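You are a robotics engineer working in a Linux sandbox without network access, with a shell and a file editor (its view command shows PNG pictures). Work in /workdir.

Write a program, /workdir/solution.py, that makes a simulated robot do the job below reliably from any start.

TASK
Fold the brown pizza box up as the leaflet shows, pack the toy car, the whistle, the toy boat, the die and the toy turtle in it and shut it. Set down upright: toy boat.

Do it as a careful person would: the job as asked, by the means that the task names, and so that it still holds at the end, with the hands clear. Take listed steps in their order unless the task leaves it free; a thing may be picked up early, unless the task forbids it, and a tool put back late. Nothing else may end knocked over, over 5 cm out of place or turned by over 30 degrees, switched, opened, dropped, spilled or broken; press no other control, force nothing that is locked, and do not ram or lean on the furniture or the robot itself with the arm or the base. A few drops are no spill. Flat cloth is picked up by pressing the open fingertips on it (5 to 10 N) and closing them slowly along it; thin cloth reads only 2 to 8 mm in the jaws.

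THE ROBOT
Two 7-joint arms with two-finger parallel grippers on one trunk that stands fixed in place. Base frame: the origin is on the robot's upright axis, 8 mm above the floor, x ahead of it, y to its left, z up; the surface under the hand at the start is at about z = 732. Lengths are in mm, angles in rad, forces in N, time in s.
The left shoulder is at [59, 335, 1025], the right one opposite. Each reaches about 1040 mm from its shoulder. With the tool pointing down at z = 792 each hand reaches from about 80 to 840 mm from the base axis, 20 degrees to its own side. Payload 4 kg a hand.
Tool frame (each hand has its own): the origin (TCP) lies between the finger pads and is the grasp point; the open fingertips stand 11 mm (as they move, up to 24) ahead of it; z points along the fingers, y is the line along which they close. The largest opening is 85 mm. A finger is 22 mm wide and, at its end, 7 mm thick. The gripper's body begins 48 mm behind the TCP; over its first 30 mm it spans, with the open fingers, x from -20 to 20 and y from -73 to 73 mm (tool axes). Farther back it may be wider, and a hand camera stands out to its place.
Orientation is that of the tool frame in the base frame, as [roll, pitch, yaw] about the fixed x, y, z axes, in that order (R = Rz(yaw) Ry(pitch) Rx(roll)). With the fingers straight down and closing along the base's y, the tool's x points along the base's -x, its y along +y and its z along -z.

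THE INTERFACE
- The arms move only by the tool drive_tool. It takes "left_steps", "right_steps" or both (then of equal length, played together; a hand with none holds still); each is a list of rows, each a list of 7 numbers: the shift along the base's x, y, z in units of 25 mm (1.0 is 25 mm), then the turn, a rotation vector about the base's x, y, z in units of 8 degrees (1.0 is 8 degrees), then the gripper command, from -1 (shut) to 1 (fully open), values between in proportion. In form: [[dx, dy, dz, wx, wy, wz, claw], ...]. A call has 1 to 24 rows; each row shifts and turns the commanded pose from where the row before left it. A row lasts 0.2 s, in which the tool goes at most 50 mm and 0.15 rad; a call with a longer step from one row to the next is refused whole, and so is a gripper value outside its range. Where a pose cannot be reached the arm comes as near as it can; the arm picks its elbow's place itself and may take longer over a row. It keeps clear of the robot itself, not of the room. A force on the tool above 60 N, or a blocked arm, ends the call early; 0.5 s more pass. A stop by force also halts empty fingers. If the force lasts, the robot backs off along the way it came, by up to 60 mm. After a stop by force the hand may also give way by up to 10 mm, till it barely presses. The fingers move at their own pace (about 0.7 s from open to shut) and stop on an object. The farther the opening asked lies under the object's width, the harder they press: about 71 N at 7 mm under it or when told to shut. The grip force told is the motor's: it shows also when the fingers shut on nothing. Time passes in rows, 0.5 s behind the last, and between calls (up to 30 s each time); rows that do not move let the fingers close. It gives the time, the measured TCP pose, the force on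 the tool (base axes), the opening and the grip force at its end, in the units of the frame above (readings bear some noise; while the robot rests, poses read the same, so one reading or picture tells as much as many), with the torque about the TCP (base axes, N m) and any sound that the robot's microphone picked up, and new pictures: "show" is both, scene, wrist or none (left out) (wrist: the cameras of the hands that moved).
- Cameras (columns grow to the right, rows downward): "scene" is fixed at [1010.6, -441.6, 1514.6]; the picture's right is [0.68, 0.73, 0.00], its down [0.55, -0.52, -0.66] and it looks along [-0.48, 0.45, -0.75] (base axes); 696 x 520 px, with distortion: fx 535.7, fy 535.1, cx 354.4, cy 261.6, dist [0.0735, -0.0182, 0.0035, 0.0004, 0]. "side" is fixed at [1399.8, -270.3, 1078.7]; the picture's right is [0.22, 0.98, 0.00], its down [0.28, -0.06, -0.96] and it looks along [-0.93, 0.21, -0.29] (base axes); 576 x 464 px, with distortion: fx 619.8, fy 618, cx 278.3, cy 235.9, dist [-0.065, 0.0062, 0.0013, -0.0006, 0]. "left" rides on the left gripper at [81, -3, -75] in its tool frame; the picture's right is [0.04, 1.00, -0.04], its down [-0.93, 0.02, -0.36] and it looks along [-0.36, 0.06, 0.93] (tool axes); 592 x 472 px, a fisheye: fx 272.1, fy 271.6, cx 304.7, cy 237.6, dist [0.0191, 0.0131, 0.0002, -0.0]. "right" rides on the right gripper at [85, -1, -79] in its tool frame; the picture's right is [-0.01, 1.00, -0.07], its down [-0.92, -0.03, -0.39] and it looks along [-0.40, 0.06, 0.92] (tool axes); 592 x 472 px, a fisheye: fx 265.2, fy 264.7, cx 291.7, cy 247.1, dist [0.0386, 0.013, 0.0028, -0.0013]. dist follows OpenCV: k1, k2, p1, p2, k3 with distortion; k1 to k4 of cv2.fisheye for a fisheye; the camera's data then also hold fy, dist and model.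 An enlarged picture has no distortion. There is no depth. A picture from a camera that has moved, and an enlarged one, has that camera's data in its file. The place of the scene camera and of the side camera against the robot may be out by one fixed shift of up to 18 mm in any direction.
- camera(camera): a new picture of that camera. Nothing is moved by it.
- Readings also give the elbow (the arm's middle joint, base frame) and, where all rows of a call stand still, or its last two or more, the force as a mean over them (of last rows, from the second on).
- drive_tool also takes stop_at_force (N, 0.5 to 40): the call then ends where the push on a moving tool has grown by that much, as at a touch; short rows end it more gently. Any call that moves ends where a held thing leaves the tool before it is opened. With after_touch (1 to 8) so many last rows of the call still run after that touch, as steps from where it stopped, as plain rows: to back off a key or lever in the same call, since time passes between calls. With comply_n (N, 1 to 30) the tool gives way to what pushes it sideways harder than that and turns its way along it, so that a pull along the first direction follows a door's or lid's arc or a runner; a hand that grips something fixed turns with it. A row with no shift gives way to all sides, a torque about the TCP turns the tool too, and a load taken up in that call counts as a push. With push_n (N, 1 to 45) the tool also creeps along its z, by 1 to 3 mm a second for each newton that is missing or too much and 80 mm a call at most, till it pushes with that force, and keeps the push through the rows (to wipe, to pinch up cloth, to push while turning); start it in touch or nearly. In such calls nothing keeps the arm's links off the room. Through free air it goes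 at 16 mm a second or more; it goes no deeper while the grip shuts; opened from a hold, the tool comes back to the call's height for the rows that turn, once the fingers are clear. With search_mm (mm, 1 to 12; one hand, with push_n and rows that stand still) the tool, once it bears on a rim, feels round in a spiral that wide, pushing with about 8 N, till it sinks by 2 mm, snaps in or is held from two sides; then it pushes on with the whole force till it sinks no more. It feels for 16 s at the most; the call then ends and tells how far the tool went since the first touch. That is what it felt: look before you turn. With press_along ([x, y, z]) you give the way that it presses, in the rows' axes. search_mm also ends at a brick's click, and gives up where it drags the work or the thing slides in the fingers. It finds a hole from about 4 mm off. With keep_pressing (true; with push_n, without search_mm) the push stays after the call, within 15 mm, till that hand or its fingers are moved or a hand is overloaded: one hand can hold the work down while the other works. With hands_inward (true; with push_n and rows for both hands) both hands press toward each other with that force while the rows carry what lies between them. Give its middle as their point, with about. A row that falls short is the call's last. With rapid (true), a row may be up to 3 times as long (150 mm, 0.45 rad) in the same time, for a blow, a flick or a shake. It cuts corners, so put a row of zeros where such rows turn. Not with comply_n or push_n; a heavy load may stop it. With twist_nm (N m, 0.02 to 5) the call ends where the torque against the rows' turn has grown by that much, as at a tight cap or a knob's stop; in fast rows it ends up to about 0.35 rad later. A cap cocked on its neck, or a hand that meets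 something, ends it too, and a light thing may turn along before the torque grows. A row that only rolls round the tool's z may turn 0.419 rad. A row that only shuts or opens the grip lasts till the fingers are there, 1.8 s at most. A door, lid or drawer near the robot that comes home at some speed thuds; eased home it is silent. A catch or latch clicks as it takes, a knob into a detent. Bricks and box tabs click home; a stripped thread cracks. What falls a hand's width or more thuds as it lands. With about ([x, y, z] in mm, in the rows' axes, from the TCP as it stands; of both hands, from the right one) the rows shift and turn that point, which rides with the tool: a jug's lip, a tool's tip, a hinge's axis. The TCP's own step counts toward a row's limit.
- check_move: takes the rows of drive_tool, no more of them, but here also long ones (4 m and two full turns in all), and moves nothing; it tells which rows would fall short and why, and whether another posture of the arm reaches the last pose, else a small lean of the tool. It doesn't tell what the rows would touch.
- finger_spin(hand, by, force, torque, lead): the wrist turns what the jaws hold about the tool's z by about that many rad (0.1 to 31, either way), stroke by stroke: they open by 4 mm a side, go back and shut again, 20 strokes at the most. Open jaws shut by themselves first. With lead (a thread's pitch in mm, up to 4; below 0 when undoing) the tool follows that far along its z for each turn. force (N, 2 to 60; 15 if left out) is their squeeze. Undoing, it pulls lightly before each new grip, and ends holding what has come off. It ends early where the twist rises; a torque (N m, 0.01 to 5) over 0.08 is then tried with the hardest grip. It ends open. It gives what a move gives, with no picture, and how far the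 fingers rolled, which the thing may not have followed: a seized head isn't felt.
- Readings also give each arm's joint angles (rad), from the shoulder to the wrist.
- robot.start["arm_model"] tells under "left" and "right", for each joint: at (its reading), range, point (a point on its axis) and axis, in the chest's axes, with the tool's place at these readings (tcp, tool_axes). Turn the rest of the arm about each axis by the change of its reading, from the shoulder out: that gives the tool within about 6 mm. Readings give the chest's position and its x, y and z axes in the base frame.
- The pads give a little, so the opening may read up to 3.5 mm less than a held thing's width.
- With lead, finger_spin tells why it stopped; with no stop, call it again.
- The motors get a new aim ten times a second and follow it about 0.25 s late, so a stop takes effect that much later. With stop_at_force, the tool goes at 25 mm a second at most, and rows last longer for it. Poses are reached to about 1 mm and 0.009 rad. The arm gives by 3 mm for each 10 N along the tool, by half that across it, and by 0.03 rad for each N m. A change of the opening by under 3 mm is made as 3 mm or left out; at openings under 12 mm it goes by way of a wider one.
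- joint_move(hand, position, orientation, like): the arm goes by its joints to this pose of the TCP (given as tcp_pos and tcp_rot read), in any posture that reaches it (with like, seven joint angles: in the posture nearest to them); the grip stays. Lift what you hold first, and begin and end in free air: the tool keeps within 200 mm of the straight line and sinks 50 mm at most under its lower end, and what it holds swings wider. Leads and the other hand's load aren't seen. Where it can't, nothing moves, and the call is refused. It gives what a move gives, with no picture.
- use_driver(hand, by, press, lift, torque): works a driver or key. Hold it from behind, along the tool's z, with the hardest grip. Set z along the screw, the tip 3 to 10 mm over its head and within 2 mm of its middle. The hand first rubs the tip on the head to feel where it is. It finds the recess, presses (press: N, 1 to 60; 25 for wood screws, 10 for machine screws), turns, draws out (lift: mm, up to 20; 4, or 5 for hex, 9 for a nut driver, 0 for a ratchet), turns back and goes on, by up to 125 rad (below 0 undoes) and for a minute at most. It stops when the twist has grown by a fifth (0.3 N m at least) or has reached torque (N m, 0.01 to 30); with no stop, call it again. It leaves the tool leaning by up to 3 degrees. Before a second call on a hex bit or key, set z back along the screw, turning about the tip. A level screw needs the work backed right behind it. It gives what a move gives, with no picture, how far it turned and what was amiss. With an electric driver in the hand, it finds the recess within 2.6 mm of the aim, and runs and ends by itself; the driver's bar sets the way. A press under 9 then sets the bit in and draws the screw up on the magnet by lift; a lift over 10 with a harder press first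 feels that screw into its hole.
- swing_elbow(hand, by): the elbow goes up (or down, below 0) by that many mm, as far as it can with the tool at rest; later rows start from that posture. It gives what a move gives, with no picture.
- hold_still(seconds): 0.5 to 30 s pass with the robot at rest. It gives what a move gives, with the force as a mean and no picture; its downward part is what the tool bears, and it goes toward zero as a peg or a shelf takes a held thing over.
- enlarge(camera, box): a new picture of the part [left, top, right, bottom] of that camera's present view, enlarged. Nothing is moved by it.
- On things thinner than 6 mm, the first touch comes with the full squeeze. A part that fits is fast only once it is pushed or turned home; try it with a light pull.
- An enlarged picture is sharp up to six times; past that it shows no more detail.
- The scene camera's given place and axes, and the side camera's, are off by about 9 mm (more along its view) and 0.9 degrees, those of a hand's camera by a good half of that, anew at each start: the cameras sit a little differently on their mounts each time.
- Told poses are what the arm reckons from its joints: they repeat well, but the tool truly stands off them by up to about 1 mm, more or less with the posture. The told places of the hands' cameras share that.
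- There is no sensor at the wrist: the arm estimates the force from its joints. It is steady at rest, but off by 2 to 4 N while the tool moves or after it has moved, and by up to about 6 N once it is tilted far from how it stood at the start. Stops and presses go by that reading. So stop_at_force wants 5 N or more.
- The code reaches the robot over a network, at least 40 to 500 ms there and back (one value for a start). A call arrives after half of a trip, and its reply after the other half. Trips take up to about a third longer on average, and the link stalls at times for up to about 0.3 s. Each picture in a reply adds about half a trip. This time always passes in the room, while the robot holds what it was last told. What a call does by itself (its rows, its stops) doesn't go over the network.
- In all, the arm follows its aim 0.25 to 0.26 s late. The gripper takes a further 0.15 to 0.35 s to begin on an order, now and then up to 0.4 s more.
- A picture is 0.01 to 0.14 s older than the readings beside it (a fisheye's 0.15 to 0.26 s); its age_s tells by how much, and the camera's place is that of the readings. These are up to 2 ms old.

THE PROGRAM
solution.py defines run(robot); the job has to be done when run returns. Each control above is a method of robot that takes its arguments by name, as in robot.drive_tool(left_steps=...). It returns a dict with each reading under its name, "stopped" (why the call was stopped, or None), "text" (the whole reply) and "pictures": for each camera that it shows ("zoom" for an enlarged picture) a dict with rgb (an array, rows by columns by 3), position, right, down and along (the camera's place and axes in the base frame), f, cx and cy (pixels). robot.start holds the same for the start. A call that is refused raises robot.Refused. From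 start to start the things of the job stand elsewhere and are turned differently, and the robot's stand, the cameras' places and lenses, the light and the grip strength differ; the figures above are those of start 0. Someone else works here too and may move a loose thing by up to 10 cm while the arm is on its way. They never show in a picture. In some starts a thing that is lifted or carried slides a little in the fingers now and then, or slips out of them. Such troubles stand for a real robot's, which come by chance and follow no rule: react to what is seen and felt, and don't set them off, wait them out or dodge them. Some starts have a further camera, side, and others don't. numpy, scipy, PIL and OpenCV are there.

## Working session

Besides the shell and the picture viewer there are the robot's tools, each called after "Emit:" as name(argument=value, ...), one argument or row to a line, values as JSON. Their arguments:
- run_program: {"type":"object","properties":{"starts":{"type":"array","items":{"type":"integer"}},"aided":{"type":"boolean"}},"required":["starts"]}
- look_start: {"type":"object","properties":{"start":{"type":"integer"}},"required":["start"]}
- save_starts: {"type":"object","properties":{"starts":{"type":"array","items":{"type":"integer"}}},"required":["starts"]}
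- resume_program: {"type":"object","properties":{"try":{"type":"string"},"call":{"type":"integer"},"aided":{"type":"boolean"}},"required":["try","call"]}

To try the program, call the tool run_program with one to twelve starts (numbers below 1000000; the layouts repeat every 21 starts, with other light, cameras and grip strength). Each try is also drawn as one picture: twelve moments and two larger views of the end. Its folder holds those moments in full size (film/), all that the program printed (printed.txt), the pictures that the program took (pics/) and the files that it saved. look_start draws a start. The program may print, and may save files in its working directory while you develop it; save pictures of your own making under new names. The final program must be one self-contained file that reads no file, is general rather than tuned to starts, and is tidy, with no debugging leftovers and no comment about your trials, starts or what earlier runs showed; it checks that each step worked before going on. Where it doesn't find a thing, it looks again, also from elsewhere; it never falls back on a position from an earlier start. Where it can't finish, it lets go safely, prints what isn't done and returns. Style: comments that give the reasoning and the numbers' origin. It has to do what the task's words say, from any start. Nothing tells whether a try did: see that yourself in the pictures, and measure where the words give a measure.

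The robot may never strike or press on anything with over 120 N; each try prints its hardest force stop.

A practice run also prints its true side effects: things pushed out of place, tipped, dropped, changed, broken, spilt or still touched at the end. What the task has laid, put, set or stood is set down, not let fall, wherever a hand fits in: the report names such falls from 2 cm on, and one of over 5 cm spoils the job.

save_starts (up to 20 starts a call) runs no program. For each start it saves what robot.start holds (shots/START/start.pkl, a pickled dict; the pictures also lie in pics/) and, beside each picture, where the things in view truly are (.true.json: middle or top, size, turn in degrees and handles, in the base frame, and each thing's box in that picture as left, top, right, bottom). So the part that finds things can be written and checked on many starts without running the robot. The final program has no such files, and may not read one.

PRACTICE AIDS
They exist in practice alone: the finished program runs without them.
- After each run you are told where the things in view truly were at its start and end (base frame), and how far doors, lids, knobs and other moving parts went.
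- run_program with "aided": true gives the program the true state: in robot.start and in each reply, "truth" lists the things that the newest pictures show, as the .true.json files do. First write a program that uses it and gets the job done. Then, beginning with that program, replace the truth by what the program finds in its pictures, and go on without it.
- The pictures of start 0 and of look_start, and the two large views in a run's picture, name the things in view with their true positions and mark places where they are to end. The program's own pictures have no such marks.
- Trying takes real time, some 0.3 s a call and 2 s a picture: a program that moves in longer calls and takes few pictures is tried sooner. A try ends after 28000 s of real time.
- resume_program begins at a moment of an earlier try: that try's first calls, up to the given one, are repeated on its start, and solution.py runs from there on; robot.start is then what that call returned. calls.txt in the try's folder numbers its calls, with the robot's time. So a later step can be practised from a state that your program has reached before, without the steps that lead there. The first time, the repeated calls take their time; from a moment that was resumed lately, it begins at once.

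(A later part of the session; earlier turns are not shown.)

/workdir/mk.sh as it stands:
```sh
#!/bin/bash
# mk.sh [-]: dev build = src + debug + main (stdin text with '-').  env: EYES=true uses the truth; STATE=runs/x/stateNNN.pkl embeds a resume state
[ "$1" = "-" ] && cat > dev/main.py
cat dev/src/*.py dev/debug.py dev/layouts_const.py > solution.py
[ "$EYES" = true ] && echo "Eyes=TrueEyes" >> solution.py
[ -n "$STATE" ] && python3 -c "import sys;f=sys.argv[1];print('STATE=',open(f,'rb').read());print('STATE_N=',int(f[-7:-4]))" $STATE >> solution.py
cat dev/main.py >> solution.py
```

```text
truly, at the start (base frame, mm): brown pizza box middle [637.0, -211.0, 736.0], turned 103.0 degrees; toy car middle [413.0, -14.0, 746.0], turned -70.0 degrees; brown pizza box inside top [635.0, -212.0, 738.0], turned 103.0 degrees; whistle middle [531.0, -14.0, 744.0], turned -16.0 degrees; toy boat middle [631.0, -26.0, 749.0], turned -1.0 degrees; die middle [758.0, -35.0, 747.0], turned 21.0 degrees; toy turtle middle [905.0, -86.0, 745.0], turned -125.0 degrees; box leaflet middle [660.0, 106.0, 868.0], turned -4.0 degrees; brown pizza box left lid wing middle [461.0, -348.0, 736.0], turned to 0.0 degrees (shut 90.0, open 0.0); brown pizza box left back ear middle [561.0, -334.0, 736.0], turned to 0.0 degrees (shut 90.0, open 0.0); brown pizza box lid middle [443.0, -257.0, 736.0], turned to 0.0 degrees (shut 90.0, open 0.0); brown pizza box back wall middle [537.0, -235.0, 736.0], turned to -0.0 degrees (shut 90.0, open 0.0); brown pizza box right side middle [613.0, -112.0, 736.0], turned to 0.0 degrees (shut 90.0, open 0.0); brown pizza box right back ear middle [515.0, -135.0, 736.0], turned to 0.0 degrees (shut 90.0, open 0.0); brown pizza box lid flap middle [353.0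, -278.0, 736.0], turned to 0.0 degrees (shut 90.0, open 0.0); folded orange t-shirt middle [537.0, 355.0, 766.0], turned 87.0 degrees
truly, at the end (base frame, mm): brown pizza box middle [563.0, -224.0, 736.0], turned 90.0 degrees; toy car middle [519.0, -184.0, 749.0], turned 0.0 degrees; brown pizza box inside top [562.0, -224.0, 738.0], turned 90.0 degrees; whistle middle [591.0, -181.0, 747.0], turned -2.0 degrees; toy boat middle [605.0, -260.0, 752.0], turned -90.0 degrees; die middle [555.0, -219.0, 750.0], turned 91.0 degrees; toy turtle middle [518.0, -266.0, 748.0], turned 109.0 degrees; brown pizza box left side middle [564.0, -305.0, 757.0], turned to 89.6 degrees (shut 90.0, open 0.0); brown pizza box left back ear middle [485.0, -283.0, 757.0], turned to 89.3 degrees (shut 90.0, open 0.0); brown pizza box left lid wing middle [559.0, -300.0, 759.0], turned to 91.1 degrees (shut 90.0, open 0.0); box leaflet middle [660.0, 106.0, 868.0], turned -4.0 degrees; folded orange t-shirt middle [537.0, 355.0, 766.0], turned 87.0 degrees; brown pizza box back wall middle [481.0, -224.0, 757.0], turned to 87.1 degrees (shut 90.0, open 0.0); folded orange t-shirt middle [527.0, 351.0, 745.0], turned 85.0 degrees; brown pizza box lid middle [556.0, -224.0, 774.0], turned to 95.3 degrees (shut 90.0, open 0.0); brown pizza box left front ear middle [642.0, -279.0, 757.0], turned to 89.5 degrees (shut 90.0, open 0.0)
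truly, parts that move: brown pizza box left lid wing turns from 90 (shut) to 0 (open) degrees: 0 at the start, -0.8 to 155.3 on the way, 91.1 at the end; brown pizza box left back ear turns from 90 (shut) to 0 (open) degrees: 0 at the start, -12.7 to 154.3 on the way, 89.3 at the end; brown pizza box lid turns from 90 (shut) to 0 (open) degrees: 0 at the start, -2.2 to 95.3 on the way, 95.3 at the end; brown pizza box back wall turns from 90 (shut) to 0 (open) degrees: -0 at the start, -1.7 to 90.5 on the way, 87.1 at the end; brown pizza box right side turns from 90 (shut) to 0 (open) degrees: 0 at the start, 0 to 138.8 on the way, 89.7 at the end; brown pizza box right back ear turns from 90 (shut) to 0 (open) degrees: 0 at the start, -9.4 to 156.2 on the way, 89.3 at the end; brown pizza box lid flap turns from 90 (shut) to 0 (open) degrees: 0 at the start, -0.8 to 124.3 on the way, 84.2 at the end; brown pizza box right lid wing turns from 90 (shut) to 0 (open) degrees: 0 at the start, 0 to 158.7 on the way, 93.7 at the end

start 6312: the program ran to its end; ended at 1172 s after 627 calls; force stops 0; side effects: none; picture: runs/079_start6312/film.png
truly, at the start (base frame, mm): brown pizza box middle [614.0, -146.0, 744.0], turned 131.0 degrees; toy car middle [422.0, -25.0, 753.0], turned 60.0 degrees; brown pizza box inside top [612.0, -147.0, 745.0], turned 131.0 degrees; whistle middle [870.0, -20.0, 752.0], turned -91.0 degrees; toy boat middle [608.0, 47.0, 757.0], turned 179.0 degrees; die middle [930.0, 40.0, 754.0], turned -3.0 degrees; toy turtle middle [473.0, 30.0, 753.0], turned 27.0 degrees; box leaflet middle [668.0, 208.0, 875.0], turned 2.0 degrees; brown pizza box right front ear middle [625.0, -1.0, 744.0], turned to -0.0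 degrees (shut 90.0, open 0.0); brown pizza box back wall middle [536.0, -213.0, 744.0], turned to -0.0 degrees (shut 90.0, open 0.0); brown pizza box lid middle [463.0, -277.0, 744.0], turned to -0.0 degrees (shut 90.0, open 0.0); brown pizza box right lid wing middle [400.0, -209.0, 744.0], turned to 0.0 degrees (shut 90.0, open 0.0); brown pizza box right back ear middle [470.0, -136.0, 744.0], turned to 0.0 degrees (shut 90.0, open 0.0); brown pizza box right side middle [547.0, -69.0, 744.0], turned to 0.0 degrees (shut 90.0, open 0.0); brown pizza box left lid wing middle [522.0, -348.0, 744.0], turned to 0.0 degrees (shut 90.0, open 0.0); brown pizza box left back ear middle [604.0, -290.0, 744.0], turned to 0.0 degrees (shut 90.0, open 0.0)
truly, at the end (base frame, mm): brown pizza box middle [585.0, -156.0, 744.0], turned 89.0 degrees; toy car middle [541.0, -117.0, 756.0], turned 0.0 degrees; brown pizza box inside top [583.0, -156.0, 745.0], turned 89.0 degrees; whistle middle [629.0, -174.0, 755.0], turned -94.0 degrees; toy boat middle [612.0, -113.0, 760.0], turned -180.0 degrees; die middle [586.0, -172.0, 757.0], turned -91.0 degrees; toy turtle middle [538.0, -195.0, 756.0], turned -2.0 degrees; brown pizza box left back ear middle [505.0, -214.0, 764.0], turned to 89.3 degrees (shut 90.0, open 0.0); box leaflet middle [668.0, 208.0, 875.0], turned 2.0 degrees; brown pizza box left side middle [584.0, -238.0, 764.0], turned to 89.4 degrees (shut 90.0, open 0.0); brown pizza box left lid wing middle [579.0, -233.0, 767.0], turned to 91.2 degrees (shut 90.0, open 0.0); folded orange t-shirt middle [506.0, 434.0, 773.0], turned 95.0 degrees; folded orange t-shirt middle [496.0, 429.0, 752.0], turned 92.0 degrees; brown pizza box back wall middle [502.0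, -155.0, 764.0], turned to 87.0 degrees (shut 90.0, open 0.0); brown pizza box lid middle [577.0, -156.0, 782.0], turned to 94.6 degrees (shut 90.0, open 0.0); brown pizza box left front ear middle [662.0, -213.0, 764.0], turned to 89.5 degrees (shut 90.0, open 0.0)
truly, parts that move: brown pizza box right front ear turns from 90 (shut) to 0 (open) degrees: -0 at the start, -7.8 to 148.7 on the way, 89.5 at the end; brown pizza box back wall turns from 90 (shut) to 0 (open) degrees: -0 at the start, -1.7 to 90.6 on the way, 87 at the end; brown pizza box lid turns from 90 (shut) to 0 (open) degrees: -0 at the start, -0.1 to 94.6 on the way, 94.6 at the end; brown pizza box right lid wing turns from 90 (shut) to 0 (open) degrees: 0 at the start, 0 to 161.1 on the way, 92.1 at the end; brown pizza box right back ear turns from 90 (shut) to 0 (open) degrees: 0 at the start, -7.7 to 156.5 on the way, 89.3 at the end; brown pizza box right side turns from 90 (shut) to 0 (open) degrees: 0 at the start, 0 to 138 on the way, 89.8 at the end; brown pizza box left lid wing turns from 90 (shut) to 0 (open) degrees: 0 at the start, 0 to 172 on the way, 91.2 at the end; brown pizza box left back ear turns from 90 (shut) to 0 (open) degrees: 0 at the start, -11.4 to 157.3 on the way, 89.3 at the end

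start 6316: the program ran to its end; ended at 899 s after 542 calls; force stops 0; side effects: none; picture: runs/079_start6316/film.png
truly, at the start (base frame, mm): brown pizza box middle [579.0, 30.0, 750.0], turned -82.0 degrees; toy car middle [397.0, 208.0, 761.0], turned 41.0 degrees; brown pizza box inside top [581.0, 31.0, 752.0], turned -82.0 degrees; whistle middle [307.0, 90.0, 759.0], turned -20.0 degrees; toy boat middle [809.0, 264.0, 762.0], turned -13.0 degrees; die middle [737.0, 219.0, 762.0], turned -6.0 degrees; toy turtle middle [535.0, 212.0, 758.0], turned 105.0 degrees; box leaflet middle [545.0, 377.0, 882.0], turned 3.0 degrees; brown pizza box right front ear middle [490.0, -85.0, 750.0], turned to -0.0 degrees (shut 90.0, open 0.0); brown pizza box right side middle [593.0, -71.0, 750.0], turned to 0.0 degrees (shut 90.0, open 0.0); brown pizza box front wall middle [478.0, 16.0, 750.0], turned to -0.0 degrees (shut 90.0, open 0.0); brown pizza box wall top middle [454.0, 13.0, 750.0], turned to 0.0 degrees (shut 90.0, open 0.0); brown pizza box inner wall middle [431.0, 10.0, 750.0], turned to 0.0 degrees (shut 90.0, open 0.0); brown pizza box right back ear middle [694.0, -57.0, 750.0], turned to 0.0 degrees (shut 90.0, open 0.0); brown pizza box back wall middle [680.0, 44.0, 750.0], turned to -0.0 degrees (shut 90.0, open 0.0); brown pizza box left front ear middle [462.0, 117.0, 750.0], turned to -0.0 degrees (shut 90.0, open 0.0)
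truly, at the end (base frame, mm): brown pizza box middle [568.0, 21.0, 750.0], turned 90.0 degrees; toy car middle [526.0, -17.0, 764.0], turned -1.0 degrees; brown pizza box inside top [566.0, 21.0, 752.0], turned 90.0 degrees; whistle middle [526.0, 59.0, 762.0], turned -179.0 degrees; toy boat middle [606.0, 64.0, 765.0], turned 1.0 degrees; die middle [564.0, 26.0, 765.0], turned 0.0 degrees; toy turtle middle [602.0, -14.0, 761.0], turned -178.0 degrees; box leaflet middle [545.0, 377.0, 882.0], turned 3.0 degrees; brown pizza box left back ear middle [490.0, -38.0, 771.0], turned to 89.3 degrees (shut 90.0, open 0.0); brown pizza box left side middle [569.0, -61.0, 771.0], turned to 89.6 degrees (shut 90.0, open 0.0); brown pizza box left lid wing middle [564.0, -56.0, 773.0], turned to 91.1 degrees (shut 90.0, open 0.0); folded orange t-shirt middle [373.0, 600.0, 780.0], turned 96.0 degrees; folded orange t-shirt middle [363.0, 595.0, 759.0], turned 93.0 degrees; brown pizza box back wall middle [485.0, 20.0, 771.0], turned to 87.1 degrees (shut 90.0, open 0.0); brown pizza box lid middle [561.0, 21.0, 789.0], turned to 94.7 degrees (shut 90.0, open 0.0); brown pizza box left front ear middle [647.0, -35.0, 771.0], turned to 89.5 degrees (shut 90.0, open 0.0)
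truly, parts that move: brown pizza box right front ear turns from 90 (shut) to 0 (open) degrees: -0 at the start, -27.9 to 149.9 on the way, 89.5 at the end; brown pizza box right side turns from 90 (shut) to 0 (open) degrees: 0 at the start, 0 to 146.3 on the way, 89.4 at the end; brown pizza box front wall turns from 90 (shut) to 0 (open) degrees: -0 at the start, -0 to 90.8 on the way, 89.3 at the end; brown pizza box wall top turns from 90 (shut) to 0 (open) degrees: 0 at the start, 0 to 94.5 on the way, 84.3 at the end; brown pizza box inner wall turns from 90 (shut) to 0 (open) degrees: 0 at the start, 0 to 109.2 on the way, 94.7 at the end; brown pizza box right back ear turns from 90 (shut) to 0 (open) degrees: 0 at the start, -27.9 to 154.8 on the way, 89.3 at the end; brown pizza box back wall turns from 90 (shut) to 0 (open) degrees: -0 at the start, -1.4 to 90 on the way, 87.1 at the end; brown pizza box left front ear turns from 90 (shut) to 0 (open) degrees: -0 at the start, -22 to 154 on the way, 89.5 at the end

start 6317: the program ran to its end; ended at 1139 s after 618 calls; force stops 0; side effects: none; picture: runs/079_start6317/film.png
truly, at the start (base frame, mm): brown pizza box middle [543.0, -174.0, 733.0], turned -97.0 degrees; toy car middle [883.0, 11.0, 742.0], turned -35.0 degrees; brown pizza box inside top [545.0, -174.0, 734.0], turned -97.0 degrees; whistle middle [445.0, 34.0, 740.0], turned 130.0 degrees; toy boat middle [801.0, 19.0, 746.0], turned -142.0 degrees; die middle [924.0, -46.0, 743.0], turned -117.0 degrees; toy turtle middle [330.0, 36.0, 742.0], turned 79.0 degrees; box leaflet middle [723.0, 194.0, 864.0], turned 1.0 degrees; brown pizza box right side middle [530.0, -275.0, 733.0], turned to 0.0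 degrees (shut 90.0, open 0.0); brown pizza box right front ear middle [427.0, -262.0, 733.0], turned to -0.0 degrees (shut 90.0, open 0.0); brown pizza box front wall middle [442.0, -161.0, 733.0], turned to -0.0 degrees (shut 90.0, open 0.0); brown pizza box wall top middle [418.0, -158.0, 733.0], turned to 0.0 degrees (shut 90.0, open 0.0); brown pizza box inner wall middle [395.0, -155.0, 733.0], turned to 0.0 degrees (shut 90.0, open 0.0); brown pizza box left front ear middle [453.0, -60.0, 733.0], turned to -0.0 degrees (shut 90.0, open 0.0); brown pizza box left side middle [556.0, -72.0, 733.0], turned to 0.0 degrees (shut 90.0, open 0.0); brown pizza box right back ear middle [631.0, -288.0, 733.0], turned to 0.0 degrees (shut 90.0, open 0.0)
truly, at the end (base frame, mm): brown pizza box middle [575.0, -184.0, 733.0], turned 91.0 degrees; toy car middle [533.0, -226.0, 745.0], turned -86.0 degrees; brown pizza box inside top [574.0, -184.0, 734.0], turned 91.0 degrees; whistle middle [532.0, -143.0, 743.0], turned -180.0 degrees; toy boat middle [608.0, -142.0, 749.0], turned -180.0 degrees; die middle [572.0, -176.0, 746.0], turned 0.0 degrees; toy turtle middle [607.0, -218.0, 745.0], turned 180.0 degrees; brown pizza box left back ear middle [498.0, -243.0, 753.0], turned to 89.3 degrees (shut 90.0, open 0.0); brown pizza box left side middle [577.0, -265.0, 753.0], turned to 89.8 degrees (shut 90.0, open 0.0); brown pizza box left lid wing middle [572.0, -260.0, 756.0], turned to 91.7 degrees (shut 90.0, open 0.0); folded orange t-shirt middle [480.0, 425.0, 762.0], turned 93.0 degrees; brown pizza box back wall middle [493.0, -185.0, 753.0], turned to 87.1 degrees (shut 90.0, open 0.0); box leaflet middle [723.0, 194.0, 864.0], turned 1.0 degrees; folded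 orange t-shirt middle [470.0, 421.0, 741.0], turned 91.0 degrees; brown pizza box lid middle [568.0, -184.0, 771.0], turned to 94.7 degrees (shut 90.0, open 0.0); brown pizza box left front ear middle [655.0, -239.0, 753.0], turned to 89.5 degrees (shut 90.0, open 0.0)
truly, parts that move: brown pizza box right side turns from 90 (shut) to 0 (open) degrees: 0 at the start, 0 to 143 on the way, 89.6 at the end; brown pizza box right front ear turns from 90 (shut) to 0 (open) degrees: -0 at the start, -19.8 to 155.9 on the way, 89.5 at the end; brown pizza box front wall turns from 90 (shut) to 0 (open) degrees: -0 at the start, -0 to 90.8 on the way, 89.3 at the end; brown pizza box wall top turns from 90 (shut) to 0 (open) degrees: 0 at the start, 0 to 94.4 on the way, 85 at the end; brown pizza box inner wall turns from 90 (shut) to 0 (open) degrees: 0 at the start, 0 to 109 on the way, 94 at the end; brown pizza box left front ear turns from 90 (shut) to 0 (open) degrees: -0 at the start, -19.3 to 151.5 on the way, 89.5 at the end; brown pizza box left side turns from 90 (shut) to 0 (open) degrees: 0 at the start, 0 to 142.8 on the way, 89.8 at the end; brown pizza box right back ear turns from 90 (shut) to 0 (open) degrees: 0 at the start, -19.8 to 159 on the way, 89.3 at the end

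start 6318: the program ran to its end; ended at 995 s after 592 calls; force stops 0; side effects: none; picture: runs/079_start6318/film.png
truly, at the start (base frame, mm): brown pizza box middle [523.0, 6.0, 734.0], turned -93.0 degrees; toy car middle [821.0, 164.0, 743.0], turned -3.0 degrees; brown pizza box inside top [525.0, 6.0, 735.0], turned -93.0 degrees; whistle middle [348.0, 135.0, 741.0], turned 8.0 degrees; toy boat middle [302.0, -48.0, 746.0], turned 120.0 degrees; die middle [601.0, 184.0, 743.0], turned 164.0 degrees; toy turtle middle [459.0, 157.0, 742.0], turned -30.0 degrees; box leaflet middle [532.0, 315.0, 865.0], turned 5.0 degrees; brown pizza box right side middle [517.0, -96.0, 734.0], turned to 0.0 degrees (shut 90.0, open 0.0); brown pizza box right back ear middle [619.0, -102.0, 734.0], turned to 0.0 degrees (shut 90.0, open 0.0); brown pizza box right front ear middle [414.0, -89.0, 734.0], turned to -0.0 degrees (shut 90.0, open 0.0); brown pizza box back wall middle [626.0, 0.0, 734.0], turned to -0.0 degrees (shut 90.0, open 0.0); brown pizza box front wall middle [421.0, 12.0, 734.0], turned to -0.0 degrees (shut 90.0, open 0.0); brown pizza box wall top middle [398.0, 14.0, 734.0], turned to 0.0 degrees (shut 90.0, open 0.0); brown pizza box right lid wing middle [719.0, -99.0, 734.0], turned to 0.0 degrees (shut 90.0, open 0.0); brown pizza box inner wall middle [374.0, 15.0, 734.0], turned to 0.0 degrees (shut 90.0, open 0.0)
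truly, at the end (base frame, mm): brown pizza box middle [578.0, -5.0, 734.0], turned 90.0 degrees; toy car middle [534.0, 37.0, 746.0], turned 3.0 degrees; brown pizza box inside top [577.0, -5.0, 735.0], turned 90.0 degrees; whistle middle [606.0, 30.0, 744.0], turned 1.0 degrees; toy boat middle [538.0, -52.0, 749.0], turned 0.0 degrees; die middle [572.0, -3.0, 746.0], turned -172.0 degrees; toy turtle middle [614.0, -42.0, 745.0], turned -178.0 degrees; box leaflet middle [532.0, 315.0, 865.0], turned 5.0 degrees; folded orange t-shirt middle [370.0, 540.0, 763.0], turned 97.0 degrees; brown pizza box left back ear middle [500.0, -63.0, 754.0], turned to 89.3 degrees (shut 90.0, open 0.0); brown pizza box left side middle [579.0, -86.0, 754.0], turned to 89.9 degrees (shut 90.0, open 0.0); brown pizza box left lid wing middle [574.0, -81.0, 756.0], turned to 91.4 degrees (shut 90.0, open 0.0); folded orange t-shirt middle [361.0, 535.0, 742.0], turned 94.0 degrees; brown pizza box back wall middle [496.0, -5.0, 754.0], turned to 87.1 degrees (shut 90.0, open 0.0); brown pizza box lid middle [571.0, -5.0, 772.0], turned to 94.9 degrees (shut 90.0, open 0.0); brown pizza box left front ear middle [657.0, -60.0, 754.0], turned to 89.5 degrees (shut 90.0, open 0.0)
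truly, parts that move: brown pizza box right side turns from 90 (shut) to 0 (open) degrees: 0 at the start, 0 to 146.3 on the way, 89.7 at the end; brown pizza box right back ear turns from 90 (shut) to 0 (open) degrees: 0 at the start, -27.9 to 157.1 on the way, 89.3 at the end; brown pizza box right front ear turns from 90 (shut) to 0 (open) degrees: -0 at the start, -27.9 to 152.5 on the way, 89.5 at the end; brown pizza box back wall turns from 90 (shut) to 0 (open) degrees: -0 at the start, -1.4 to 90.3 on the way, 87.1 at the end; brown pizza box front wall turns from 90 (shut) to 0 (open) degrees: -0 at the start, -0 to 90.8 on the way, 89.3 at the end; brown pizza box wall top turns from 90 (shut) to 0 (open) degrees: 0 at the start, 0 to 94.8 on the way, 84 at the end; brown pizza box right lid wing turns from 90 (shut) to 0 (open) degrees: 0 at the start, 0 to 156.7 on the way, 92.1 at the end; brown pizza box inner wall turns from 90 (shut) to 0 (open) degrees: 0 at the start, 0 to 108.8 on the way, 95 at the end

start 6321: the program ran to its end; ended at 982 s after 547 calls; force stops 0; side effects: none; picture: runs/079_start6321/film.png
truly, at the start (base frame, mm): brown pizza box middle [591.0, -122.0, 734.0], turned -78.0 degrees; toy car middle [408.0, 23.0, 744.0], turned -171.0 degrees; brown pizza box inside top [593.0, -121.0, 735.0], turned -78.0 degrees; whistle middle [519.0, 70.0, 741.0], turned 77.0 degrees; toy boat middle [868.0, 29.0, 747.0], turned -173.0 degrees; die middle [858.0, 90.0, 744.0], turned -82.0 degrees; toy turtle middle [662.0, 74.0, 742.0], turned 25.0 degrees; box leaflet middle [669.0, 223.0, 865.0], turned -2.0 degrees; brown pizza box front wall middle [491.0, -142.0, 734.0], turned to -0.0 degrees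 (shut 90.0, open 0.0); brown pizza box wall top middle [468.0, -147.0, 734.0], turned to 0.0 degrees (shut 90.0, open 0.0); brown pizza box right front ear middle [510.0, -242.0, 734.0], turned to -0.0 degrees (shut 90.0, open 0.0); brown pizza box inner wall middle [445.0, -152.0, 734.0], turned to 0.0 degrees (shut 90.0, open 0.0); brown pizza box right side middle [612.0, -222.0, 734.0], turned to 0.0 degrees (shut 90.0, open 0.0); brown pizza box left front ear middle [469.0, -43.0, 734.0], turned to -0.0 degrees (shut 90.0, open 0.0); brown pizza box left side middle [571.0, -22.0, 734.0], turned to 0.0 degrees (shut 90.0, open 0.0); folded orange t-shirt middle [537.0, 466.0, 763.0], turned 89.0 degrees
truly, at the end (base frame, mm): brown pizza box middle [587.0, -130.0, 734.0], turned 90.0 degrees; toy car middle [543.0, -90.0, 747.0], turned -173.0 degrees; brown pizza box inside top [585.0, -130.0, 735.0], turned 90.0 degrees; whistle middle [617.0, -90.0, 744.0], turned 1.0 degrees; toy boat middle [547.0, -171.0, 750.0], turned -179.0 degrees; die middle [580.0, -126.0, 747.0], turned -1.0 degrees; toy turtle middle [620.0, -170.0, 745.0], turned -3.0 degrees; brown pizza box left back ear middle [509.0, -189.0, 754.0], turned to 89.3 degrees (shut 90.0, open 0.0); box leaflet middle [669.0, 223.0, 865.0], turned -2.0 degrees; brown pizza box left side middle [587.0, -212.0, 754.0], turned to 89.9 degrees (shut 90.0, open 0.0); brown pizza box left lid wing middle [582.0, -207.0, 756.0], turned to 92.2 degrees (shut 90.0, open 0.0); folded orange t-shirt middle [537.0, 466.0, 763.0], turned 89.0 degrees; brown pizza box back wall middle [504.0, -131.0, 754.0], turned to 87.1 degrees (shut 90.0, open 0.0); brown pizza box lid middle [580.0, -130.0, 771.0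], turned to 95.3 degrees (shut 90.0, open 0.0); folded orange t-shirt middle [527.0, 462.0, 742.0], turned 87.0 degrees; brown pizza box left front ear middle [665.0, -186.0, 754.0], turned to 89.5 degrees (shut 90.0, open 0.0)
truly, parts that move: brown pizza box front wall turns from 90 (shut) to 0 (open) degrees: -0 at the start, -0 to 90.8 on the way, 89.3 at the end; brown pizza box wall top turns from 90 (shut) to 0 (open) degrees: 0 at the start, 0 to 91.3 on the way, 83 at the end; brown pizza box right front ear turns from 90 (shut) to 0 (open) degrees: -0 at the start, -22.3 to 150.1 on the way, 89.5 at the end; brown pizza box inner wall turns from 90 (shut) to 0 (open) degrees: 0 at the start, 0 to 109.4 on the way, 95.9 at the end; brown pizza box right side turns from 90 (shut) to 0 (open) degrees: 0 at the start, 0 to 143.9 on the way, 89.2 at the end; brown pizza box left front ear turns from 90 (shut) to 0 (open) degrees: -0 at the start, -12.1 to 151.1 on the way, 89.5 at the end; brown pizza box left side turns from 90 (shut) to 0 (open) degrees: 0 at the start, 0 to 140 on the way, 89.9 at the end; brown pizza box back wall turns from 90 (shut) to 0 (open) degrees: -0 at the start, -1.5 to 90.5 on the way, 87.1 at the end
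```

View /workdir/runs/079_start6309/film.png

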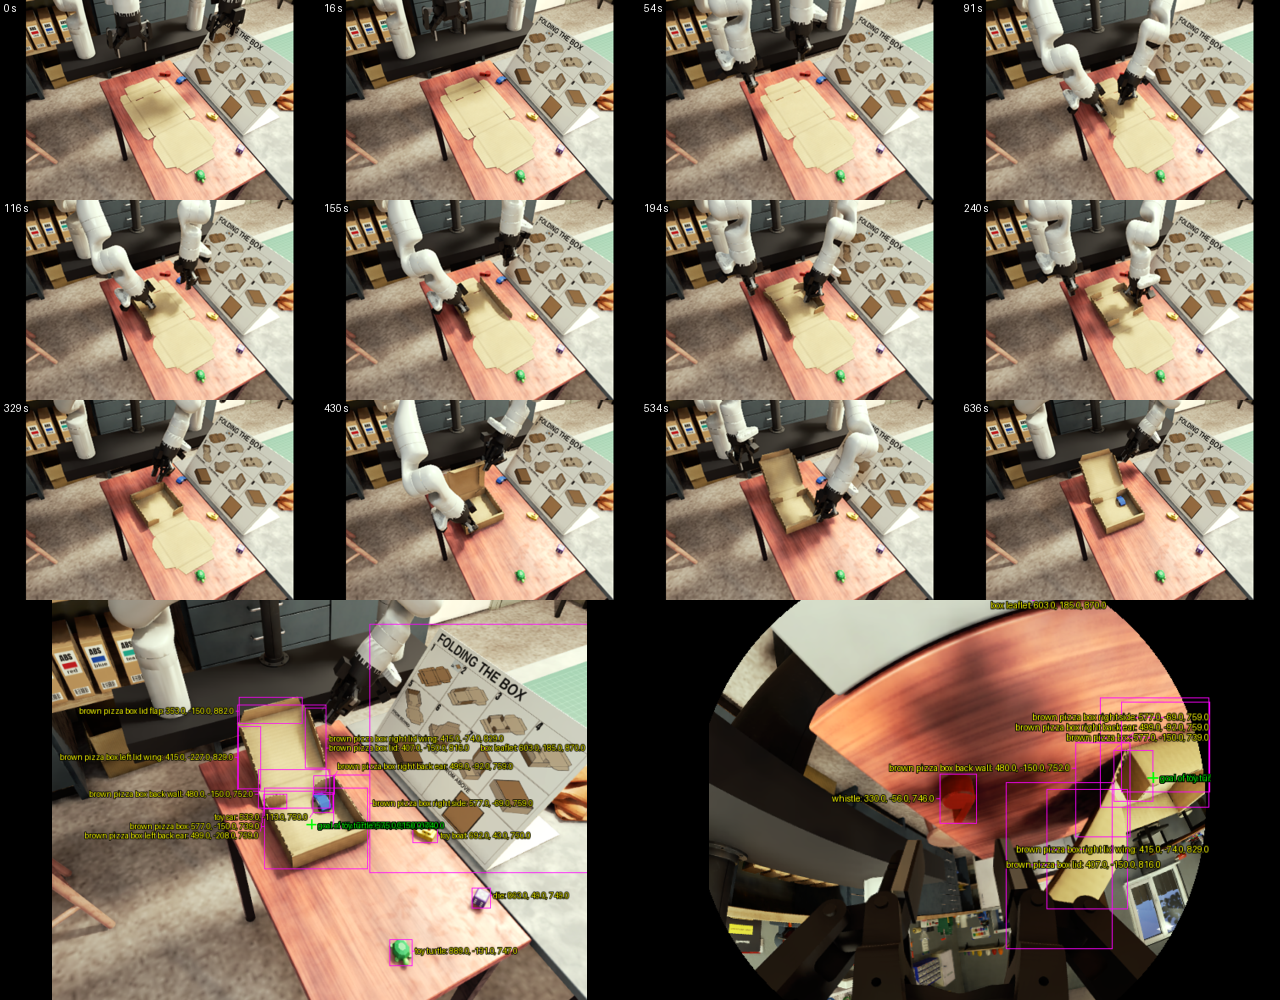

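```bash
cd /workdir; cp -r dev/src /tmp/src_tidy_3; sed -n '318,356p' runs/079_start6309/calls.txt | awk '{printf "%s:%d%s ", $1, $2, substr($4,1,1)}'; echo "" | ./mk.sh -; python3 -c "import solution"
```

```text
318:569e 319:569c 320:569c 321:571h 322:571e 323:571c 324:571c 325:574d 326:577d 327:578h 328:578e 329:578c 330:578c 331:581d 332:588d 333:592d 334:593h 335:593e 336:593c 337:593c 338:594d 339:598d 340:599h 341:599e 342:599c 343:599c 344:603d 345:605d 346:606d 347:610d 348:611d 349:612d 350:616d 351:620d 352:624d 353:627d 354:631d 355:634d 356:635d 
```

```bash
cd /workdir && ls && wc -l dev/src/*.py solution.py /tmp/solution_tidy_3.py && cat mk.sh tidy.sh fk.sh lg.sh && diff -r dev/src /tmp/src_tidy_3 && echo same
```

```text
dev
fk.sh
lg.sh
mk.sh
pics
runs
shots
show.sh
solution.py
start0
tidy.sh
tools_montage.py
v
    84 dev/src/a_head.py
   167 dev/src/b_box.py
   362 dev/src/c_arms.py
   514 dev/src/d_eyes.py
  1083 dev/src/e_job.py
  2383 solution.py
  2196 /tmp/solution_tidy_3.py
  6789 total
#!/bin/bash
# mk.sh [-]: dev build = src + debug + main (stdin text with '-').  env: EYES=true uses the truth; STATE=runs/x/stateNNN.pkl embeds a resume state
[ "$1" = "-" ] && cat > dev/main.py
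cat dev/src/*.py dev/debug.py dev/layouts_const.py > solution.py
[ "$EYES" = true ] && echo "Eyes=TrueEyes" >> solution.py
[ -n "$STATE" ] && python3 -c "import sys;f=sys.argv[1];print('STATE=',open(f,'rb').read());print('STATE_N=',int(f[-7:-4]))" $STATE >> solution.py
cat dev/main.py >> solution.py
#!/bin/bash
# tidy.sh: final build = src without the #DEV lines
cd /workdir; cat dev/src/*.py | grep -v '#DEV' | python3 -c "
import sys,re
s=sys.stdin.read()
s=re.sub(r'\n{4,}','\n\n\n',s)
s=re.sub(r'\n+(# -{20})',r'\n\n\n\1',s)
open('solution.py','w').write(s.rstrip('\n')+'\n')"
python3 -c "import solution" && rm -rf __pycache__; wc solution.py
#!/bin/bash
# fk.sh ids: kinematic stand-in; prints only stops, retries (counted) and low scores
cd /workdir; export OMP_NUM_THREADS=1; cp dev/main.py /tmp/main.keep; : > dev/main.py; EYES=true ./mk.sh; cp solution.py /tmp/fakecode.py; cp /tmp/main.keep dev/main.py; ./mk.sh
CODE=/tmp/fakecode.py python3 dev/fake.py "$@" > /tmp/fk.txt
for i in ${@:-$(seq 0 20)}; do L=/tmp/fake$i/log.txt; r=$(grep RETRY $L | sed -E "s/RETRY //; s/ [a-z_]+:[0-9]+.*//; s/it did not come out right/stopover/; s/pack_toy//; s/[(),']//g; s/toy //" | uniq -c | tr -s ' \n' ' '); [ -n "$r" ] && echo -n "$i$(grep -q STOPPED $L && echo ' STOP'):$r| "; done; echo; grep -E "^[0-9]" /tmp/fk.txt | grep -v " ok" | cut -c1-200
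#!/bin/bash
# lg.sh run [from] [to]: the log between two call numbers, shortened
awk -v a=${2:-0} -v b=${3:-99999} '{ if (match($0,/^  \[[0-9]+\]/)) n=substr($0,4,RLENGTH-4)+0; else if ($0 ~ /^[A-Z]+ [0-9]+ /) n=$2+0; if (n>=a && n<=b) print }' runs/$1*/log.txt | grep -v "   plan [a-z]" | sed -E -e 's/ (s|fe|be)[+-]=(8[89]|9[01])//g' -e 's/ +/ /g' -e 's/\[ /[/g' -e 's/oF \[[^]]*\] //' | cut -c1-${W:-200}
same
```

Emit:
run_program(
  starts=[6309],
  aided=true,
)

```text
start 6309: the program ran to its end; ended at 832 s after 509 calls; force stops 0; side effects: none; picture: runs/080_start6309/film.png
truly, at the start (base frame, mm): brown pizza box middle [548.0, -139.0, 739.0], turned -84.0 degrees; toy car middle [450.0, 31.0, 747.0], turned 111.0 degrees; brown pizza box inside top [550.0, -139.0, 740.0], turned -84.0 degrees; whistle middle [377.0, -18.0, 746.0], turned -125.0 degrees; toy boat middle [692.0, 43.0, 750.0], turned -147.0 degrees; die middle [863.0, 49.0, 749.0], turned -60.0 degrees; toy turtle middle [889.0, -131.0, 747.0], turned -10.0 degrees; box leaflet middle [603.0, 185.0, 870.0], turned 3.0 degrees; brown pizza box right front ear middle [455.0, -251.0, 739.0], turned to -0.0 degrees (shut 90.0, open 0.0); brown pizza box right side middle [558.0, -241.0, 739.0], turned to 0.0 degrees (shut 90.0, open 0.0); brown pizza box front wall middle [446.0, -149.0, 739.0], turned to -0.0 degrees (shut 90.0, open 0.0); brown pizza box wall top middle [423.0, -152.0, 739.0], turned to 0.0 degrees (shut 90.0, open 0.0); brown pizza box inner wall middle [399.0, -154.0, 739.0], turned to 0.0 degrees (shut 90.0, open 0.0); brown pizza box left side middle [538.0, -37.0, 739.0], turned to 0.0 degrees (shut 90.0, open 0.0); brown pizza box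 right back ear middle [659.0, -230.0, 739.0], turned to 0.0 degrees (shut 90.0, open 0.0); brown pizza box back wall middle [650.0, -129.0, 739.0], turned to -0.0 degrees (shut 90.0, open 0.0)
truly, at the end (base frame, mm): brown pizza box middle [576.0, -160.0, 739.0], turned 90.0 degrees; toy car middle [533.0, -122.0, 750.0], turned -180.0 degrees; brown pizza box inside top [574.0, -160.0, 740.0], turned 90.0 degrees; whistle middle [604.0, -122.0, 749.0], turned 177.0 degrees; toy boat middle [534.0, -202.0, 753.0], turned -179.0 degrees; die middle [572.0, -158.0, 752.0], turned 0.0 degrees; toy turtle middle [613.0, -207.0, 750.0], turned -98.0 degrees; box leaflet middle [603.0, 185.0, 870.0], turned 3.0 degrees; brown pizza box left back ear middle [498.0, -219.0, 759.0], turned to 89.4 degrees (shut 90.0, open 0.0); brown pizza box left lid wing middle [571.0, -238.0, 762.0], turned to 87.8 degrees (shut 90.0, open 0.0); brown pizza box left side middle [576.0, -242.0, 759.0], turned to 89.7 degrees (shut 90.0, open 0.0); folded orange t-shirt middle [464.0, 409.0, 768.0], turned 94.0 degrees; folded orange t-shirt middle [454.0, 404.0, 747.0], turned 91.0 degrees; brown pizza box back wall middle [493.0, -160.0, 759.0], turned to 87.1 degrees (shut 90.0, open 0.0); brown pizza box lid middle [569.0, -160.0, 778.0], turned to 94.5 degrees (shut 90.0, open 0.0); brown pizza box left front ear middle [654.0, -216.0, 759.0], turned to 89.5 degrees (shut 90.0, open 0.0)
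truly, parts that move: brown pizza box right front ear turns from 90 (shut) to 0 (open) degrees: -0 at the start, -27.9 to 151.2 on the way, 89.5 at the end; brown pizza box right side turns from 90 (shut) to 0 (open) degrees: 0 at the start, 0 to 146.3 on the way, 89.6 at the end; brown pizza box front wall turns from 90 (shut) to 0 (open) degrees: -0 at the start, -0 to 90.8 on the way, 89.3 at the end; brown pizza box wall top turns from 90 (shut) to 0 (open) degrees: 0 at the start, 0 to 94.5 on the way, 86 at the end; brown pizza box inner wall turns from 90 (shut) to 0 (open) degrees: 0 at the start, 0 to 109.8 on the way, 93 at the end; brown pizza box left side turns from 90 (shut) to 0 (open) degrees: 0 at the start, 0 to 144.6 on the way, 89.7 at the end; brown pizza box right back ear turns from 90 (shut) to 0 (open) degrees: 0 at the start, -27.9 to 156.6 on the way, 89.3 at the end; brown pizza box back wall turns from 90 (shut) to 0 (open) degrees: -0 at the start, -1.5 to 88.9 on the way, 87.1 at the end
```

```bash
cd /workdir && ls runs/079_start6309 && cat runs/079_start6309/printed.txt && sed -n '300,360p' runs/079_start6309/calls.txt | cut -c1-260
```

```text
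calls.txt
film
film.png
pics
printed.txt
solution.py
Stopped, as the left hand has no clear way. Not done: packing the whistle; packing the toy boat; packing the die; packing the toy turtle; getting every toy into the box; shutting the lid
300 546.9 s camera
301 550.6 s drive_tool
302 552.1 s drive_tool
303 553.4 s drive_tool
304 556.5 s drive_tool
305 557.6 s hold_still
306 557.6 s enlarge
307 557.8 s camera
308 557.9 s camera
309 561.2 s drive_tool
310 562.4 s drive_tool
311 563.3 s drive_tool
312 564.7 s drive_tool
313 565.9 s hold_still
314 565.9 s enlarge
315 566.0 s camera
316 566.2 s camera
317 569.2 s hold_still
318 569.3 s enlarge
319 569.5 s camera
320 569.6 s camera
321 571.0 s hold_still
322 571.1 s enlarge
323 571.2 s camera
324 571.3 s camera
325 574.1 s drive_tool
326 577.3 s drive_tool
327 578.4 s hold_still
328 578.5 s enlarge
329 578.6 s camera
330 578.7 s camera
331 581.8 s drive_tool
332 588.5 s drive_tool
333 592.2 s drive_tool
334 593.3 s hold_still
335 593.3 s enlarge
336 593.5 s camera
337 593.6 s camera
338 594.8 s drive_tool
339 598.2 s drive_tool
340 599.2 s hold_still
341 599.3 s enlarge
342 599.4 s camera
343 599.6 s camera
344 603.2 s drive_tool
345 605.4 s drive_tool
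346 606.8 s drive_tool
347 610.0 s drive_tool
348 611.5 s drive_tool
349 612.9 s drive_tool
350 616.4 s drive_tool
351 620.3 s drive_tool
352 624.2 s drive_tool
353 627.8 s drive_tool
354 631.2 s drive_tool
355 634.2 s drive_tool
356 635.6 s drive_tool
```

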